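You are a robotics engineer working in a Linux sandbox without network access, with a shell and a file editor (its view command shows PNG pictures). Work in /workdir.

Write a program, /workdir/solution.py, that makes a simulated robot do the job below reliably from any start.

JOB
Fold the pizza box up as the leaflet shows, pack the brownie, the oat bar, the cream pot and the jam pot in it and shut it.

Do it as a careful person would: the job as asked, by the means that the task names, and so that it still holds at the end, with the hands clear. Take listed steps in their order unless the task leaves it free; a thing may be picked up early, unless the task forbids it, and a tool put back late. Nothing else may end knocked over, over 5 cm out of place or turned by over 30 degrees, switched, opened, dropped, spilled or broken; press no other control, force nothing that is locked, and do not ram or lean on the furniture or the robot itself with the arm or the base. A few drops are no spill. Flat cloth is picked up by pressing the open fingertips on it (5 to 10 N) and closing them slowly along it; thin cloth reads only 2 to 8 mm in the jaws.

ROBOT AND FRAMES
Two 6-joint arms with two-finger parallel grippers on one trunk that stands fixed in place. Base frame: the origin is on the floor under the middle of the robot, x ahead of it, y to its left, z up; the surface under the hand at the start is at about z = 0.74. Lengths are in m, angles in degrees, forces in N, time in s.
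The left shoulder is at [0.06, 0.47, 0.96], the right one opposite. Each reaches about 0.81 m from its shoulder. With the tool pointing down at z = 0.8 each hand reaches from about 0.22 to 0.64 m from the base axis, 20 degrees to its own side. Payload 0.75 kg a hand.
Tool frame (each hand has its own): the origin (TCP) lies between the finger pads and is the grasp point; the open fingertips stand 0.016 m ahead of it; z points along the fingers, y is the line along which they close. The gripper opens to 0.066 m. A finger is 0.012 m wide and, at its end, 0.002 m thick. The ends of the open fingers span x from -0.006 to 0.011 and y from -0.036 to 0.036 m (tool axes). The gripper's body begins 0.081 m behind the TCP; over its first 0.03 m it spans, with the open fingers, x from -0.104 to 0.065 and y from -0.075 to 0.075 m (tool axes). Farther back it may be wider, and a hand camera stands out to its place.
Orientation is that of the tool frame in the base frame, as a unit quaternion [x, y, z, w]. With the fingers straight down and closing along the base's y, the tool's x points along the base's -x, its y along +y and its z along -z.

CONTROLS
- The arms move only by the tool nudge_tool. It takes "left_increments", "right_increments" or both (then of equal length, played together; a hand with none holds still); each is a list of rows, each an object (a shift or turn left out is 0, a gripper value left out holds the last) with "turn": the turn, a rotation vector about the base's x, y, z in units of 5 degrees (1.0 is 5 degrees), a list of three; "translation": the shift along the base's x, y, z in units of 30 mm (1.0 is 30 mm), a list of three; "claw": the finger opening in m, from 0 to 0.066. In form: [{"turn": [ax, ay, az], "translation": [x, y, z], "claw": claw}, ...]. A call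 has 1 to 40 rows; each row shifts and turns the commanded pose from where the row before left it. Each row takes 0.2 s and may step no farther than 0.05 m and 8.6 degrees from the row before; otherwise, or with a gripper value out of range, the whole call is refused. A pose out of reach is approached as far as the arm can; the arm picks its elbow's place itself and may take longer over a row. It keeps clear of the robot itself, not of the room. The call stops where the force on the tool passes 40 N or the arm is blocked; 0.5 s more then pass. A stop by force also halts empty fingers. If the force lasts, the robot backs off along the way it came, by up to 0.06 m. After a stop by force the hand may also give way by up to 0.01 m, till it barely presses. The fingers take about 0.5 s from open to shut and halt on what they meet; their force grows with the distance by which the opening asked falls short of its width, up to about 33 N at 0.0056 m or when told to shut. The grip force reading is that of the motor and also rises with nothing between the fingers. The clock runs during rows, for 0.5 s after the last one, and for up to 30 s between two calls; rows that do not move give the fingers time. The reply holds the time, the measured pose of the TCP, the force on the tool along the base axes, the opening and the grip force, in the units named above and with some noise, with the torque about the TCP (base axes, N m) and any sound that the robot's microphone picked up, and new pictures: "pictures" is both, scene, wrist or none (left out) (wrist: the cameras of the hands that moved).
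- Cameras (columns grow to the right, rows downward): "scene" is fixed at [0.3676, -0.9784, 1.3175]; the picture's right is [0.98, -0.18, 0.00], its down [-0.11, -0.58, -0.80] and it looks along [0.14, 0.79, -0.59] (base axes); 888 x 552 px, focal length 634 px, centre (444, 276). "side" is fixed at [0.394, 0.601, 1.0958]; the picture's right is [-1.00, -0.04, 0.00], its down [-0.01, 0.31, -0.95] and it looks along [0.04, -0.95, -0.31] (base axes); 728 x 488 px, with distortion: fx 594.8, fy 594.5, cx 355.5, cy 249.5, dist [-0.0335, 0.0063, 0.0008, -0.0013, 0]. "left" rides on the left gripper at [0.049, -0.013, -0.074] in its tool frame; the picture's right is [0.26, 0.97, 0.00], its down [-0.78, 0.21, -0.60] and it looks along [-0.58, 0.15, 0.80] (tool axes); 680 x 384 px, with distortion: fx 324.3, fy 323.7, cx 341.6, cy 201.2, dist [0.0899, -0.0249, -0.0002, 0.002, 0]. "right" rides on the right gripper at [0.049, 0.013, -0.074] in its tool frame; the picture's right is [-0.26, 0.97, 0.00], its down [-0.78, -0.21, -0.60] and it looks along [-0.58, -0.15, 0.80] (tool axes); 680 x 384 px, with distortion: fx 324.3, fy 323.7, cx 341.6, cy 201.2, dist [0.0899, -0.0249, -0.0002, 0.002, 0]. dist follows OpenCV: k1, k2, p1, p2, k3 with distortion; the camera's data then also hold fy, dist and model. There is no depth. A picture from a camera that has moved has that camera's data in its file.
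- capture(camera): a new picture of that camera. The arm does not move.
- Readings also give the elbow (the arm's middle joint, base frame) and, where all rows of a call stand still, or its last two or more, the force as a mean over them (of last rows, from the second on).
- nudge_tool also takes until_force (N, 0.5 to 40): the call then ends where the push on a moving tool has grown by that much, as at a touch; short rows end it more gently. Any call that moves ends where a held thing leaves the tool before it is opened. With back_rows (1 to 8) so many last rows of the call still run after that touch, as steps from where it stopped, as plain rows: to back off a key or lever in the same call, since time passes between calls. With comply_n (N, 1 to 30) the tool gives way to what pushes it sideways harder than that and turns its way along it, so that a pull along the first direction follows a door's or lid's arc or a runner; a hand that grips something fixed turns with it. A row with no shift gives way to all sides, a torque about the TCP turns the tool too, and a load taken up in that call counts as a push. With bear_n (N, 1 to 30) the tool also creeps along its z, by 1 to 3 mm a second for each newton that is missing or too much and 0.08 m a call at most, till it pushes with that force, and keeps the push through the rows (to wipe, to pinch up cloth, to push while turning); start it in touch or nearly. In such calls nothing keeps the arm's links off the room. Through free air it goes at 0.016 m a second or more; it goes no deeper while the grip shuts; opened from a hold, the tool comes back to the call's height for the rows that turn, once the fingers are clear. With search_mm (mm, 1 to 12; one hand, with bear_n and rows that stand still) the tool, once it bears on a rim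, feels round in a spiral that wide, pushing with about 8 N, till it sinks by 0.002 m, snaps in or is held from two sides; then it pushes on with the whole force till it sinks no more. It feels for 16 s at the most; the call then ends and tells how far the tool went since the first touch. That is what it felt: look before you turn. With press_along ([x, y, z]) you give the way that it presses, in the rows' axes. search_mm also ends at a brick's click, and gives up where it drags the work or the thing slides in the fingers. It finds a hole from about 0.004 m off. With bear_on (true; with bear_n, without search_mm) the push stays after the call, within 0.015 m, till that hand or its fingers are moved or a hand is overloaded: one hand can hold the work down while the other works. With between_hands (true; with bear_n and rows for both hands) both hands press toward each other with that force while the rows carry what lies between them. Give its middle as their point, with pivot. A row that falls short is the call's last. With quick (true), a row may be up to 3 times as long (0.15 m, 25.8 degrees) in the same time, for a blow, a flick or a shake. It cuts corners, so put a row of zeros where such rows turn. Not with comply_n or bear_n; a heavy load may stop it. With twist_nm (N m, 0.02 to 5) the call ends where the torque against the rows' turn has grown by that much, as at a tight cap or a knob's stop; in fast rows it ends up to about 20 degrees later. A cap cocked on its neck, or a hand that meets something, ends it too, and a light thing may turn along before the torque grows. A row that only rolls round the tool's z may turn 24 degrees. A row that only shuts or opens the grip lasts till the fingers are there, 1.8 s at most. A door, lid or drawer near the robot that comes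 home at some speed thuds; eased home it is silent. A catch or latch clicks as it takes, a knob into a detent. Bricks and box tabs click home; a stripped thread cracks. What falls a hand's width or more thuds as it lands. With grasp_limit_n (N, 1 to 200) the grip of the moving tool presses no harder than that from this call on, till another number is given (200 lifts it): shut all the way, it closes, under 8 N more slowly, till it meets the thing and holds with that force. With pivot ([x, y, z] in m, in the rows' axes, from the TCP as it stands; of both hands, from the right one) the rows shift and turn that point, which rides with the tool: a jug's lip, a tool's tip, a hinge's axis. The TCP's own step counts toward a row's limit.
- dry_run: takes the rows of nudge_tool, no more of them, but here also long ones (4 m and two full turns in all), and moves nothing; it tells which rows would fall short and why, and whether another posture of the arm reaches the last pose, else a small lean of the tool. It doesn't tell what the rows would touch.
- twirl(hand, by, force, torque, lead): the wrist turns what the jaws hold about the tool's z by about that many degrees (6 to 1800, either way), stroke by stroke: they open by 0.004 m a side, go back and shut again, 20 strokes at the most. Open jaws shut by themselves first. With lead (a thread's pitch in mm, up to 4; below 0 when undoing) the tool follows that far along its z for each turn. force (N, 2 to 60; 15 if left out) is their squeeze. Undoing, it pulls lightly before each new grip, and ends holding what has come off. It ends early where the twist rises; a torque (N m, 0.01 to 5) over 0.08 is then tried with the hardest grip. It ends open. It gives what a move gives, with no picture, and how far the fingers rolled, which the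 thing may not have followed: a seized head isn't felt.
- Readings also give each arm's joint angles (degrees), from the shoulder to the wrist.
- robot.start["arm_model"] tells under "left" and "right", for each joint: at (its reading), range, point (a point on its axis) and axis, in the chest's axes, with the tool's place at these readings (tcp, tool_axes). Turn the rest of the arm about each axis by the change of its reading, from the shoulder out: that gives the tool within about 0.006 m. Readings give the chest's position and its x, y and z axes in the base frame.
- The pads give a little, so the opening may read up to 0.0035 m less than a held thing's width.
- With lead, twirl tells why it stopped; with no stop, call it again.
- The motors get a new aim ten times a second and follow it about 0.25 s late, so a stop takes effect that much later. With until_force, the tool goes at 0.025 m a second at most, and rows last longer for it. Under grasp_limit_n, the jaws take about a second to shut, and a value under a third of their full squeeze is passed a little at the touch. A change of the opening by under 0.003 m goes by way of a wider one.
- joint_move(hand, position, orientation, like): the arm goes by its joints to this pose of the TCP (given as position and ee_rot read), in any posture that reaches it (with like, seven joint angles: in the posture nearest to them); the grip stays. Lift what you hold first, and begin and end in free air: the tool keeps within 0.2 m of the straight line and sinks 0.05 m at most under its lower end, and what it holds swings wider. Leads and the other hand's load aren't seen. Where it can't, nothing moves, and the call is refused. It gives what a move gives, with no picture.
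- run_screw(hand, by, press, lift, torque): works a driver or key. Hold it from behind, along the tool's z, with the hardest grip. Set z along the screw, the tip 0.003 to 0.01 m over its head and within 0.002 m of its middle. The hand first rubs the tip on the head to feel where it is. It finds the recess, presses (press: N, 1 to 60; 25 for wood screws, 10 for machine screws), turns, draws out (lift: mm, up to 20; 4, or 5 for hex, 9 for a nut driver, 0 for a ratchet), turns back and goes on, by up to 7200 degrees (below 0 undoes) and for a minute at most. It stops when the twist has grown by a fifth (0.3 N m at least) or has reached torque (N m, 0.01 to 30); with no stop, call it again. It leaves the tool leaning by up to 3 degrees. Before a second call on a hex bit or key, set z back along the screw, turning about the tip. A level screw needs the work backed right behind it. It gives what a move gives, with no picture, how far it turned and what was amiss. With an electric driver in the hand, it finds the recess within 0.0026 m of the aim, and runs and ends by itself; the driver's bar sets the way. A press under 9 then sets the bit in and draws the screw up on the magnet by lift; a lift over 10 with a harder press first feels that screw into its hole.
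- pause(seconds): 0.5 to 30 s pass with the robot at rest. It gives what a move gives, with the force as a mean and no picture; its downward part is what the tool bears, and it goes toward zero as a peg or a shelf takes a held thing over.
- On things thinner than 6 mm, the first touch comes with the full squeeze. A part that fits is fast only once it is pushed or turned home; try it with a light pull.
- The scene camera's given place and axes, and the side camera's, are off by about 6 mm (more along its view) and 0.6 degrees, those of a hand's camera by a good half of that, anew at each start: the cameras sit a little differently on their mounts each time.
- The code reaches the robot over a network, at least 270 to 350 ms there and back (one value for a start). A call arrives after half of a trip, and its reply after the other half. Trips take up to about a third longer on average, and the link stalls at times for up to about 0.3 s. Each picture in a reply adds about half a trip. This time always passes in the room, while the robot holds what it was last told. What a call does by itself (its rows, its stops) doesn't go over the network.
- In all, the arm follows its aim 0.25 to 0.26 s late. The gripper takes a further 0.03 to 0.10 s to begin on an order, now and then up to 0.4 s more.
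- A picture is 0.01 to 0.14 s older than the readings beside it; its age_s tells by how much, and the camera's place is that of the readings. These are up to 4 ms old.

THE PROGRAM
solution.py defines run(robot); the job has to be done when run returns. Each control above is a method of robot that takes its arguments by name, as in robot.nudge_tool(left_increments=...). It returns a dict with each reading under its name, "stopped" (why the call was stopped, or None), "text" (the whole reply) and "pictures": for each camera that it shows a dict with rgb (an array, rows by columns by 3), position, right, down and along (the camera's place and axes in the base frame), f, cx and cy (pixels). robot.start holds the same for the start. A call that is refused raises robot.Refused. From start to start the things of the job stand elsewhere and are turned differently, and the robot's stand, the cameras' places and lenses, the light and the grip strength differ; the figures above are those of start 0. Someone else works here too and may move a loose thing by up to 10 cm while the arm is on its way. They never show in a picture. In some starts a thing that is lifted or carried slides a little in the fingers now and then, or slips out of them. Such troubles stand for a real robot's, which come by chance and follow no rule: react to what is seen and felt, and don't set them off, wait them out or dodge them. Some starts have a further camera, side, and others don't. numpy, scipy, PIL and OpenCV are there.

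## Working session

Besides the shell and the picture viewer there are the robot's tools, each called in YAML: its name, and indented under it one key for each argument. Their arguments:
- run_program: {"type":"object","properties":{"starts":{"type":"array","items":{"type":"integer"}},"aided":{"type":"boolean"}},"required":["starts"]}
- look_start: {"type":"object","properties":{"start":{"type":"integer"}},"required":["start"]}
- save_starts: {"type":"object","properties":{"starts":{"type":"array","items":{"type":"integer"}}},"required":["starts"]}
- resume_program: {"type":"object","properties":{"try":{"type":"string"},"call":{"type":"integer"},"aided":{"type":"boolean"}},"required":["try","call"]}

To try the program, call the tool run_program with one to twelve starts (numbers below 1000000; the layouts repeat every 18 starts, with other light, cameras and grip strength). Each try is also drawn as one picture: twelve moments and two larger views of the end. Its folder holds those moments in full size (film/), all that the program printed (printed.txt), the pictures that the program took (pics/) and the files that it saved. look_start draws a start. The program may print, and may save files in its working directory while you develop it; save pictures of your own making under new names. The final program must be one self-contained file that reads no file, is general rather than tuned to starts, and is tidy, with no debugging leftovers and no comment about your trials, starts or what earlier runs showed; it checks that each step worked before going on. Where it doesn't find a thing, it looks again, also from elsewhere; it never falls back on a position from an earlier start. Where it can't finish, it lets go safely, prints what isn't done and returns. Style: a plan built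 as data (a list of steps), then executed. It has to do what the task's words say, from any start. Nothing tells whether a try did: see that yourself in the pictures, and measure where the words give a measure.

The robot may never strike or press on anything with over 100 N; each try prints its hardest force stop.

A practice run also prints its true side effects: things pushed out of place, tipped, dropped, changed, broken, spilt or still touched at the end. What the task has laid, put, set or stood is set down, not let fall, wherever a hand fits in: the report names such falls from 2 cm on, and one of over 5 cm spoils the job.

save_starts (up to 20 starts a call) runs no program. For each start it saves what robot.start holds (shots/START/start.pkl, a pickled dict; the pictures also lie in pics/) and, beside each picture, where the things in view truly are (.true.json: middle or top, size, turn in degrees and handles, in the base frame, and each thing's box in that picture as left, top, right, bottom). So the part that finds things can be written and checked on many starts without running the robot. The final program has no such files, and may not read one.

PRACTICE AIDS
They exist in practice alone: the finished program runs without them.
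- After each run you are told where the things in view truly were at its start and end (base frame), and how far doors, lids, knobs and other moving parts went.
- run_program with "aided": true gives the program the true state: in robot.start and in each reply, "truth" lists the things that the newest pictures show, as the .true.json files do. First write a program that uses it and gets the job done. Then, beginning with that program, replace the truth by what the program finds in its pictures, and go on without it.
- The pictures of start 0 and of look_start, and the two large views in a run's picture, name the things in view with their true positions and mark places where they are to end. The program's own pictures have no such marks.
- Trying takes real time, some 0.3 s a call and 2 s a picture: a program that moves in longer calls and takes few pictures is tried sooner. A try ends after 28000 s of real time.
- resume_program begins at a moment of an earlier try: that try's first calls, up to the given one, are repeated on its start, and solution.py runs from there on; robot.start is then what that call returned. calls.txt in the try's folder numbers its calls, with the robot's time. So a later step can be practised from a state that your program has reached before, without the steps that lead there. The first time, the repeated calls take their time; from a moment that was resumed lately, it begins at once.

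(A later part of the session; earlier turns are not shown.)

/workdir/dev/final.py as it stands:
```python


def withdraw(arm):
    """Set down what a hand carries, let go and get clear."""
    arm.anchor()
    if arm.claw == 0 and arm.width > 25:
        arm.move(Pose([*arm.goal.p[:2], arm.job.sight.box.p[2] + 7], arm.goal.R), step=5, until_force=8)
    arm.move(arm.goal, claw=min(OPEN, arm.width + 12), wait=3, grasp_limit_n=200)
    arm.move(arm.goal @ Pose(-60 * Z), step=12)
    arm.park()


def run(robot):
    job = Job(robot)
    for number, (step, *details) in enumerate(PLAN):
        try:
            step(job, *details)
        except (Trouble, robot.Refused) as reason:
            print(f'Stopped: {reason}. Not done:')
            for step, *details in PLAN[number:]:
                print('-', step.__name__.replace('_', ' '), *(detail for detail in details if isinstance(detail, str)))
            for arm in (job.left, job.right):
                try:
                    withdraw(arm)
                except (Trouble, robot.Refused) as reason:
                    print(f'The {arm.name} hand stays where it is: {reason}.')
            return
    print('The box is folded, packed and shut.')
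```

```bash
cd /workdir/dev; grep -E "fold (WT|FW)" ../runs/091_start26/dev.log | cut -c1-190; echo; grep -E "lock_" ../runs/091_start21/dev.log | grep -E "see|share" | cut -c1-200; grep -E "lock_|set_s" ../runs/091_start31/dev.log | grep -E "see|share" | cut -c1-200; echo;  grep -h -E "fold (WT|FW)" ../runs/091_start*/dev.log | grep see | grep -v 'box=\[ 38[0-9]. -3' | sed 's/box=.*//' | cut -c7-70 | paste - - - 
```

```text
  see 301 fold WT  WT=20/20 box=[ 397. -268.  171.] e=[ 3.2 -6. ] t=630
  see 315 fold WT  WT=47/42 IW=2/9 box=[ 397. -270.  171.] e=[ 3.2 -5.9] t=664
MARK 315 fold WT t=664
  see 318 fold FW  WT=47/42 IW=2/9 box=[ 397. -270.  171.] e=[ 2.9 -5.8] t=669
  see 332 fold FW  FW=-10/0 WT=47/13 RS=82/83 LS=80/81 box=[ 393. -284.  171.] e=[ 2.6 -5.9] t=695
  see 346 fold FW  FW=-11/0 WT=47/12 RS=83/83 LS=80/81 box=[ 386. -299.  171.] e=[ 2.7 -6.1] t=721
  see 349 fold FW  FW=-11/0 WT=47/12 box=[ 386. -299.  171.] e=[ 3.4 -6.3] t=727
  see 357 fold FW  FW=-11/0 WT=47/12 RS=83/83 box=[ 402. -275.  170.] e=[ 3.2 -5.4] t=741
  see 360 fold FW  FW=-11/0 WT=47/12 box=[ 402. -275.  170.] e=[ 2.8 -5.3] t=747
  see 374 fold FW  FW=-11/0 WT=47/11 RS=82/83 LS=80/81 box=[ 398. -288.  170.] e=[ 2.7 -6. ] t=772
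  see 387 fold FW  FW=-11/0 WT=47/11 RS=82/83 LS=80/81 box=[ 393. -302.  169.] e=[ 2.7 -5.5] t=797
  see 390 fold FW  FW=-12/0 WT=47/11 box=[ 393. -303.  169.] e=[ 3.3 -5.7] t=804
  see 400 fold FW  FW=-12/-0 WT=47/11 RS=81/82 box=[ 401. -274.  169.] e=[ 3.  -5.4] t=820
  see 403 fold FW  FW=-12/-0 WT=47/11 box=[ 400. -275.  169.] e=[ 2.5 -5.6] t=826
  see 417 fold FW  FW=-11/0 WT=47/11 RS=81/82 LS=80/81 box=[ 394. -292.  169.] e=[ 2.8 -5.5] t=852
  see 430 fold FW  FW=-12/0 WT=47/10 RS=81/82 LS=80/81 box=[ 387. -305.  169.] e=[ 2.4 -6.2] t=878
  see 433 fold FW  FW=-12/0 WT=47/10 box=[ 388. -305.  169.] e=[ 3.1 -6.3] t=885
  see 443 fold FW  FW=-12/0 WT=47/10 RS=81/81 box=[ 402. -275.  169.] e=[ 2.8 -6.1] t=901
  see 446 fold FW  FW=-12/0 WT=47/10 box=[ 402. -275.  169.] e=[ 2.6 -6.1] t=907
  see 460 fold FW  FW=-11/0 WT=46/10 RS=80/81 LS=81/81 box=[ 396. -289.  169.] e=[ 2.1 -6.2] t=932
  see 473 fold FW  FW=-11/0 WT=46/10 RS=80/81 LS=80/81 box=[ 393. -302.  169.] e=[ 2.7 -5.7] t=957
  see 487 fold FW  FW=-11/0 WT=46/10 RS=80/81 LS=81/81 box=[ 388. -316.  169.] e=[ 2.6 -5. ] t=983
TROUBLE 487 fold FW the front wall does not stay up

  see 426 lock_  RS=87/87 box=[ 400. -286.  169.] e=[-0.1 -7.6] t=883
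  see 436 lock_  LS=85/85 LFE=75/81 box=[ 402. -286.  169.] e=[ 0.3 -7.8] t=903
  see 439 lock_  LFE=75/81 box=[ 402. -286.  169.] e=[ 0.1 -8. ] t=911
  see 463 lock_  FW=90/49 WT=81/53 IW=99/41 RS=86/87 LS=85/85 LFE=88/83 box=[ 397. -319.  169.] e=[-0.5 -8.1] t=957
  share 464 lock_ 1.00 FW=49 IW=41 LBE=89 LFE=83 LS=85 RBE=87 RFE=84 RS=87 WT=53 box=[ 398. -311.  742.] 170.0 tilt=0
  see 466 lock_  FW=47/49 WT=74/53 IW=19/41 box=[ 398. -321.  169.] e=[-0.5 -9.5] t=957
  see 469 lock_  WT=74/53 IW=20/41 box=[ 398. -320.  169.] e=[-0.1 -9. ] t=968
  see 477 lock_  WT=74/53 IW=20/41 RS=85/86 box=[ 401. -275.  169.] e=[ 0.4 -7.7] t=984
  see 480 lock_  WT=74/53 IW=20/41 box=[ 401. -275.  169.] e=[ 0.4 -7.6] t=989
  see 487 lock_  WT=73/53 IW=21/41 LS=84/85 box=[ 403. -272.  169.] e=[ 0.7 -7.1] t=1004
  see 490 lock_  WT=73/53 IW=21/41 box=[ 402. -273.  169.] e=[ 0.3 -8. ] t=1012
  see 516 lock_  FW=89/15 WT=81/57 IW=99/31 RS=85/86 RFE=88/81 LS=83/83 LFE=88/75 box=[ 394. -315.  169.] e=[-0.2 -6.9] t=1059
  share 517 lock_ 0.62 FW=15 IW=31 LBE=89 LFE=75 LS=83 RBE=86 RFE=81 RS=86 WT=57 box=[ 394. -308.  742.] 169.0 tilt=0
  see 519 lock_  FW=60/15 WT=21/57 IW=69/31 LFE=84/75 box=[ 394. -315.  169.] e=[-0.4 -7.2] t=1059
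  see 522 lock_  FW=61/15 WT=21/57 IW=67/31 LFE=84/75 box=[ 394. -315.  169.] e=[-0.4 -7.5] t=1069
  see 532 lock_  FW=63/15 WT=20/57 IW=66/31 RS=85/85 LFE=84/75 box=[ 400. -275.  169.] e=[ 0.1 -7.7] t=1088
  see 539 lock_  FW=64/14 WT=20/57 IW=66/31 RS=87/87 LFE=84/75 box=[ 404. -274.  169.] e=[ 0.8 -7.6] t=1103
  see 542 lock_  FW=64/14 WT=20/57 IW=66/31 LFE=84/75 box=[ 403. -274.  169.] e=[ 0.4 -8.1] t=1109
  see 549 lock_  FW=64/14 WT=20/57 IW=66/31 LS=83/85 LFE=84/75 box=[ 402. -273.  169.] e=[-0.6 -7.4] t=1123
  see 552 lock_  FW=64/14 WT=20/57 IW=66/31 LFE=84/75 box=[ 403. -273.  169.] e=[-0.4 -7.2] t=1131
  see 571 lock_  FW=89/14 WT=81/57 IW=99/31 RS=87/87 RFE=88/81 LS=85/85 LFE=88/75 box=[ 403. -275.  168.] e=[-0.1 -8.5] t=1168
  share 572 lock_ 0.69 FW=14 IW=31 LBE=89 LFE=75 LS=85 RBE=86 RFE=81 RS=87 WT=57 box=[ 403. -266.  741.] 169.0 tilt=0
  see 574 lock_  FW=40/14 WT=8/57 IW=39/31 LFE=85/75 box=[ 403. -273.  168.] e=[-0.5 -7.4] t=1168
  see 577 lock_  FW=40/14 WT=8/57 IW=39/31 LFE=84/75 box=[ 404. -273.  169.] e=[ 0.6 -7.4] t=1179
  see 584 lock_  FW=40/13 WT=9/57 IW=39/31 LS=84/85 LFE=84/74 box=[ 403. -272.  169.] e=[-0.2 -8.2] t=1193
  see 587 lock_  FW=40/13 WT=8/57 IW=39/31 LFE=84/74 box=[ 403. -272.  169.] e=[-0.2 -8.3] t=1201
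  see 607 lock_  FW=89/13 WT=81/57 IW=99/31 RS=88/87 RFE=88/81 LS=85/85 LFE=88/74 box=[ 403. -273.  169.] e=[-0.2 -9.3] t=1242
  share 608 lock_ 0.69 FW=13 IW=31 LBE=89 LFE=74 LS=85 RBE=86 RFE=81 RS=87 WT=57 box=[ 403. -264.  742.] 169.0 tilt=0
  see 610 lock_  FW=45/13 WT=8/57 IW=32/31 LFE=85/74 box=[ 402. -272.  169.] e=[-0.7 -8. ] t=1242
  see 68 set_s  RS=85/85 box=[ 400. -278.  170.] e=[-3.2  2.1] t=145
  see 427 lock_  FW=49/53 WT=66/57 box=[ 393. -294.  170.] e=[-2.5  1.4] t=841
  see 434 lock_  FW=48/52 WT=65/57 RS=85/86 box=[ 396. -289.  169.] e=[-1.4  4.3] t=854
  see 437 lock_  FW=48/52 WT=65/57 box=[ 395. -291.  169.] e=[-1.6  1.8] t=860
  see 444 lock_  WT=65/57 LS=84/85 LFE=77/83 box=[ 396. -291.  169.] e=[-2.5  2. ] t=873
  see 447 lock_  WT=65/57 LFE=77/83 box=[ 395. -292.  169.] e=[-3.   1.4] t=881
  see 470 lock_  WT=81/70 IW=99/107 RS=88/88 LS=88/88 box=[ 390. -295.  168.] e=[-3.6  1.3] t=921
  share 471 lock_ 0.00 FW=90 IW=107 LBE=88 LFE=90 LS=88 RBE=86 RFE=90 RS=88 WT=70 box=[ 394. -296.  742.] 168.0 tilt=0
  see 474 set_s  WT=81/70 IW=99/107 box=[ 391. -294.  168.] e=[-3.2  1.7] t=928
  see 482 set_s  WT=81/70 IW=99/107 RS=88/88 box=[ 399. -353.  197.] e=[-2.7  1.4] t=943

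316 fold WT  WT=11/14 	330 fold WT  WT=30/30 	341 fold WT  RS=82/82 
357 fold WT  WT=65/65 	373 fold FW  FW=26/26 RS=82/82 LS=81/81 	386 fold FW  FW=47/48 RS=80/81 LS=78/77 
338 fold WT  WT=10/14 	351 fold WT  RS=83/83 	368 fold WT  WT=19/22 
392 fold WT  RS=82/83 	408 fold WT  WT=62/63 	425 fold FW  FW=21/21 RS=82/83 LS=78/78 
451 fold FW  RS=79/81 	466 fold FW  FW=52/53 WT=62/55 RS=75/75 LS=73/73 	301 fold WT  WT=18/20 
315 fold WT  WT=34/35 	329 fold WT  WT=64/65 	345 fold FW  FW=17/17 RS=84/83 LS=78/79 
357 fold FW  RS=82/83 	374 fold FW  FW=8/8 RS=83/83 LS=79/79 	376 fold FW  FW=8/8 
387 fold FW  RS=82/82 	404 fold FW  FW=31/30 RS=82/82 LS=78/78 	416 fold FW  FW=47/46 RS=82/82 LS=77/77 
305 fold WT  WT=18/21 	318 fold WT  WT=28/30 	332 fold WT  WT=65/65 
349 fold FW  FW=20/20 RS=81/82 LS=78/77 	361 fold FW  RS=80/81 	379 fold FW  FW=9/8 RS=80/81 LS=78/77 
381 fold FW  FW=8/8 	392 fold FW  RS=79/80 	408 fold FW  FW=31/30 RS=79/80 LS=78/77 
422 fold FW  FW=47/50 RS=80/81 LS=80/79 	344 fold WT  WT=18/20 	357 fold WT  WT=27/27 
371 fold WT  WT=63/64 	400 fold FW  RS=80/81 	418 fold FW  FW=9/8 RS=80/81 LS=79/78 
420 fold FW  FW=8/8 	433 fold FW  RS=79/80 	450 fold FW  FW=30/30 RS=78/80 LS=78/78 
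464 fold FW  FW=50/54 WT=63/59 RS=78/79 LS=78/77 	311 fold WT  WT=18/21 	326 fold WT  WT=36/36 
340 fold WT  WT=66/66 	369 fold FW  RS=81/82 	386 fold FW  FW=48/51 WT=65/61 RS=81/82 LS=80/80 
301 fold WT  WT=20/20 	315 fold WT  WT=47/42 IW=2/9 	318 fold FW  WT=47/42 IW=2/9 
332 fold FW  FW=-10/0 WT=47/13 RS=82/83 LS=80/81 	346 fold FW  FW=-11/0 WT=47/12 RS=83/83 LS=80/81 	349 fold FW  FW=-11/0 WT=47/12 
357 fold FW  FW=-11/0 WT=47/12 RS=83/83 	360 fold FW  FW=-11/0 WT=47/12 	374 fold FW  FW=-11/0 WT=47/11 RS=82/83 LS=80/81 
387 fold FW  FW=-11/0 WT=47/11 RS=82/83 LS=80/81 	390 fold FW  FW=-12/0 WT=47/11 	400 fold FW  FW=-12/-0 WT=47/11 RS=81/82 
403 fold FW  FW=-12/-0 WT=47/11 	417 fold FW  FW=-11/0 WT=47/11 RS=81/82 LS=80/81 	443 fold FW  FW=-12/0 WT=47/10 RS=81/81 
446 fold FW  FW=-12/0 WT=47/10 	460 fold FW  FW=-11/0 WT=46/10 RS=80/81 LS=81/81 	473 fold FW  FW=-11/0 WT=46/10 RS=80/81 LS=80/81 
304 fold WT  WT=18/20 	317 fold WT  WT=30/32 	330 fold WT  WT=65/66 
347 fold FW  FW=24/24 RS=81/83 LS=79/79 	373 fold FW  RS=79/81 	388 fold FW  FW=49/54 WT=64/57 RS=79/80 LS=78/78 
278 fold WT  LS=88/81 	298 fold WT  WT=19/21 LS=89/81 	312 fold WT  WT=35/36 LS=89/81 
325 fold WT  WT=66/66 LS=89/81 	328 fold FW  LS=89/81 	342 fold FW  FW=20/20 RS=83/83 LS=80/81 
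370 fold FW  RS=81/81 	385 fold FW  FW=50/54 WT=65/58 RS=80/80 LS=77/77 	314 fold WT  WT=17/17 
327 fold WT  WT=29/27 	340 fold WT  RS=83/83 	357 fold WT  WT=66/64 
374 fold FW  FW=20/20 RS=83/83 LS=78/79 	396 fold FW  RS=82/82 	411 fold FW  FW=44/47 WT=66/59 RS=81/81 LS=81/81 
424 fold FW  FW=49/53 WT=66/57 RS=80/80 LS=78/78 	318 fold WT  WT=17/20 	331 fold WT  WT=23/26 
346 fold WT  WT=65/65 	357 fold FW  RS=81/82 	373 fold FW  FW=23/23 RS=81/82 LS=79/79 
386 fold FW  FW=43/44 RS=80/81 LS=80/80 	396 fold FW  RS=79/80 	411 fold FW  FW=45/51 WT=65/58 RS=78/80 LS=78/77 
423 fold FW  FW=49/57 WT=65/56 RS=73/74 LS=71/71 	290 fold WT  WT=18/21 	305 fold WT  WT=36/38 
319 fold WT  WT=67/68 	336 fold FW  FW=26/25 RS=81/83 LS=79/79 	350 fold FW  FW=49/53 WT=67/61 RS=78/80 LS=79/78 
```

```bash
cd /workdir/dev; ls; wc -l src/*.py final.py; cat src/m0_geom.py src/m1_card.py
```

```text
a.png
all0.png
all1.png
an1.py
an14.py
an14b.py
an14c.py
an14d.py
an14e.py
an2.py
b.png
bench.py
cal.py
dry.py
e.py
e1.py
e_full.py
e_tog.py
f00.png
f04.png
f05.png
f06.png
f07.png
f08.png
f09.png
f10.png
f11.png
f12.png
f13.png
f14.png
f15.png
f16.png
final.py
fit0.py
g1.py
kin.py
lag0.npy
lag13.npy
lag7.npy
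lib0.py
lib1.py
lk.py
m1_old.py
meas0.pkl
meas13.pkl
meas7.pkl
mk.sh
mont.py
off.py
old
old_m4.py
pnp0.pkl
reach.py
snk.pkl
src
t1.py
t10.py
t11.py
t12.py
t13.py
t14.py
t15.py
t16.py
t17.py
t18.py
t19.py
t2.py
t20.py
t21.py
t22.py
t23.py
t24.py
t25.py
t26.py
t27.py
t28.py
t29.py
t3.py
t30.py
t31.py
t32.py
t4.py
t5.py
t6.py
t7.py
t8.py
t9.py
tau0.npz
tau13.npz
tau7.npz
top.py
tv.py
util.py
v.py
x.py
x_old.py
x_old2.py
x_old3.py
x_old4.py
  100 src/dev.py
  115 src/m0_geom.py
  109 src/m1_card.py
  333 src/m2_sight.py
  168 src/m3_arm.py
   92 src/m4_job.py
  357 src/m5_fold.py
  145 src/m6_lid.py
   83 src/m7_a_snack.py
  164 src/m7_pack.py
   31 src/m8_plan.py
   28 final.py
 1725 total
"""Fold a pizza box blank, pack four snacks in it and shut it.

Lengths are in mm and angles in degrees. The box frame lies on the table under the middle of
the box's floor: x toward its right side, y toward its lid, z up.
"""
import cv2
import numpy as np
from scipy.ndimage import map_coordinates
from scipy.spatial.transform import Rotation

X, Y, Z = np.eye(3)
TIP = np.array([3.2, 0, 16])
OPEN = 66.0


class Trouble(Exception):
    """A step could not be finished."""


def vec(*values):
    return np.array(values, float)


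def unit(v):
    return v / np.linalg.norm(v, axis=-1, keepdims=True)


def polar(angle):
    return vec(np.cos(np.radians(angle)), np.sin(np.radians(angle)))


def ramp(value, low, high):
    return np.clip((value - low) / (high - low), 0, 1)


def turn(axis, angle):
    return cv2.Rodrigues(np.radians(angle) * np.asarray(axis, float))[0]


def rotvec(R):
    return Rotation.from_matrix(R).as_rotvec(degrees=True)


def wrap(angle):
    return (angle + 180) % 360 - 180


class Pose:
    """A rigid placement; pose @ pose chains two, pose(points) carries points."""

    def __init__(self, p=(0, 0, 0), R=np.eye(3)):
        self.p, self.R = np.array(p, float), R

    def __matmul__(self, other):
        return Pose(self(other.p), self.R @ other.R)

    def __call__(self, points):
        return np.asarray(points, float) @ self.R.T + self.p

    def __add__(self, shift):
        return Pose(self.p + shift, self.R)

    def inv(self):
        return Pose(-self.p @ self.R, self.R.T)

    def toward(self, other, share):
        return Pose(self.p + share * (other.p - self.p), turn(rotvec(other.R @ self.R.T), share) @ self.R)


def swing(point, axis, angle):
    """The turn about a line."""
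    R = turn(axis, angle)
    return Pose(point - R @ point, R)


class Chain:
    """An arm's six joints, from the shoulder to the middle between the fingertips."""
    JOINTS = [0, 1, 3, 4, 5, 6]

    def __init__(self, model, chest):
        self.zero = np.array(model['at'])[self.JOINTS]
        self.range = np.array(model['range'])[self.JOINTS]
        self.points = chest(1000 * np.array(model['point'])[self.JOINTS])
        self.axes = unit(np.array(model['axis'])[self.JOINTS]) @ chest.R.T
        tool = Pose(1000 * np.array(model['tcp']), Rotation.from_matrix(np.array(model['tool_axes']).T).as_matrix())
        self.tool = chest @ tool @ Pose(TIP)

    def forward(self, q):
        """The fingertips' pose and each joint's axis and point."""
        R, p, axes, points = np.eye(3), np.zeros(3), np.empty((6, 3)), np.empty((6, 3))
        for i in range(6):
            axes[i], points[i] = R @ self.axes[i], R @ self.points[i] + p
            R = R @ turn(self.axes[i], q[i] - self.zero[i])
            p = points[i] - R @ self.points[i]
        return Pose(p, R) @ self.tool, axes, points

    def inverse(self, pose, q):
        """The joint angles near q for a pose, and how far they miss it."""
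        for _ in range(40):
            now, axes, points = self.forward(q)
            miss = np.r_[pose.p - now.p, 200 * np.radians(rotvec(pose.R @ now.R.T))]
            if np.linalg.norm(miss) < 0.02:
                break
            J = np.vstack([np.cross(axes, now.p - points).T, 200 * axes.T])
            step = np.degrees(J.T @ np.linalg.solve(J @ J.T + 10 * np.eye(6), miss))
            q = np.clip(q + step * min(1, 20 / np.abs(step).max()), *self.range.T)
        return q, np.linalg.norm(miss)

    def weight(self, q):
        """Roughly the torque that the arm's own weight puts on each joint, in N m."""
        pose, axes, points = self.forward(q)
        masses = [(0.9, pose(vec(15, 0, -136)), 6), (0.7, (points[2] + points[4]) / 2, 3), (1.2, (points[1] + points[2]) / 2, 2)]
        return sum(-0.00981 * kg * np.cross(axes, at - points)[:, 2] * (np.arange(6) < n) for kg, at, n in masses)


CARD = 3.0


class Panel:
    """A convex piece of the blank, as it lies flat, with the crease that joins it to its parent."""

    def __init__(self, parent, crease, out, outline):
        self.parent, self.out = parent, vec(*out, 0)
        self.crease, self.axis = vec(*crease, CARD / 2), np.cross(self.out, Z)
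        self.outline = np.array(outline, float)
        along = np.roll(self.outline, -1, 0) - self.outline
        normals = unit(along[:, ::-1] * [1, -1])
        self.normals = normals * np.sign((self.outline[0] - self.outline.mean(0)) @ normals[0])
        self.planes = np.vstack([Z, -Z, np.c_[self.normals, np.zeros(len(normals))]])
        self.limits = np.r_[CARD, 0, (self.normals * self.outline).sum(1)]

    def covers(self, points):
        return (points[:, :2] @ self.normals.T <= self.limits[2:]).all(1)


def strip(y0, half0, y1, half1, x=0):
    return [(x - half0, y0), (x + half0, y0), (x + half1, y1), (x - half1, y1)]


def blank():
    panels = {
        'floor': Panel(None, (0, 0), (0, 1), strip(-91.5, 86.5, 91.5, 86.5)),
        'front wall': Panel('floor', (0, -91.5), (0, -1), strip(-91.5, 88, -134.6, 88)),
        'wall top': Panel('front wall', (0, -134.6), (0, -1), strip(-134.6, 83.5, -141.6, 83.5)),
        'inner wall': Panel('wall top', (0, -141.6), (0, -1), strip(-141.6, 83.5, -182.3, 81.2)),
        'back wall': Panel('floor', (0, 91.5), (0, 1), strip(91.5, 87, 135.2, 87)),
        'lid': Panel('back wall', (0, 135.2), (0, 1), strip(135.2, 82.7, 308, 82.7)),
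        'lid flap': Panel('lid', (0, 308.6), (0, 1), strip(308, 77.3, 342, 66))}
    for side, s in (('right', 1), ('left', -1)):
        for name, parent, crease, out, outline in [
                ('side', 'floor', (86.5, 0), (1, 0), [(86.5, -88), (129.8, -88), (129.8, 88), (86.5, 88)]),
                ('front ear', side + ' side', (0, -88), (0, -1), [(90, -88), (90, -143.8), (118, -143.8), (128, -123), (128, -88)]),
                ('back ear', side + ' side', (0, 88), (0, 1), [(90, 88), (90, 138.2), (118, 138.2), (128, 118), (128, 88)]),
                ('lid wing', 'lid', (81.5, 0), (1, 0), [(82.7, 139.5), (94.5, 144.4), (106.8, 159), (117.3, 178.6), (117.3, 287), (82.7, 301.2)]),
                ('tab', 'inner wall', (0, -182), (0, -1), strip(-182.3, 16.5, -185.2, 15, 48))]:
            panels[f'{side} {name}'] = Panel(parent, np.multiply(crease, [s, 1]), np.multiply(out, [s, 1]), np.multiply(outline, [s, 1]))
    return panels


PANELS = blank()
NAMES = list(PANELS)
SLOTS = [Panel(None, (0, 0), (0, 1), strip(-86.8, 18, -82.4, 18, x)) for x in (-47.8, 47.8)]


def folded(angles):
    """Each panel's pose in the box frame."""
    poses = {'floor': Pose()}
    for name, panel in list(PANELS.items())[1:]:
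        poses[name] = poses[panel.parent] @ swing(panel.crease, panel.axis, angles[name])
    return poses


def hangs_on(name, ancestor):
    return name is not None and (name == ancestor or hangs_on(PANELS[name].parent, ancestor))


def rim_points(panel, spacing):
    points, normals = [], []
    for a, b, normal in zip(panel.outline, np.roll(panel.outline, -1, 0), panel.normals):
        length = np.linalg.norm(b - a)
        if length > 8:
            for share in np.linspace(2.5 / length, 1 - 2.5 / length, max(2, round(length / spacing))):
                points.append([*(a + share * (b - a)), CARD])
                normals.append([*normal, 0])
    return np.reshape(points, (-1, 3)), np.reshape(normals, (-1, 3))


def joined(points, normals):
    """Whether the blank goes on beyond these points of a panel's rim."""
    return np.any([panel.covers(points + 0.5 * normals) for panel in PANELS.values()], 0)


def card_edges():
    """Points on the cut edges of both faces and on the creases' outside, in the flat blank: panel, place and direction."""
    parts = []
    for name, panel in [*PANELS.items(), *(('floor', slot) for slot in SLOTS)]:
        points, normals = rim_points(panel, 5)
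        slot = panel in SLOTS
        for face, keep in ((points, slot | ~joined(points, normals)), (points - CARD * Z, np.full(len(points), not slot))):
            parts.append((np.full(keep.sum(), NAMES.index(name)), face[keep], np.cross(Z, normals[keep])))
    return [np.concatenate(column) for column in zip(*parts)]


EDGE_PANEL, EDGE_POINT, EDGE_ALONG = card_edges()
WHITE = {name: np.r_[True, True, joined((panel.outline + np.roll(panel.outline, -1, 0)) / 2, panel.normals)] for name, panel in PANELS.items()}
OWNERS = np.array([[hangs_on(name, ancestor) for ancestor in NAMES] for name in NAMES])


def cast(poses, origin, rays):
    """For rays in the box frame: how bright a face they first meet (1 white, less in shade, 0 none), and how far away."""
    depth, white = np.full(len(rays), np.inf), np.zeros(len(rays))
    for name, panel in PANELS.items():
        start, ways = poses[name].inv()(origin), rays @ poses[name].R
        rate = ways @ panel.planes.T + 1e-12
        reach = (panel.limits - panel.planes @ start) / rate
        entries = np.where(rate < 0, reach, -np.inf)
        enter = entries.max(1)
        hit = (enter > 0) & (enter < np.where(rate > 0, reach, np.inf).min(1)) & (enter < depth)
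        faces = WHITE[name] * np.where(panel.planes @ poses[name].R[2] > 0.5, 1, 0.3)
        face = np.r_[1, faces[1:]][entries[hit].argmax(1)]
        if name == 'floor':
            face *= ~np.any([slot.covers(start + enter[hit, None] * ways[hit]) for slot in SLOTS], 0)
        depth[hit], white[hit] = enter[hit], face
    return white, depth
```

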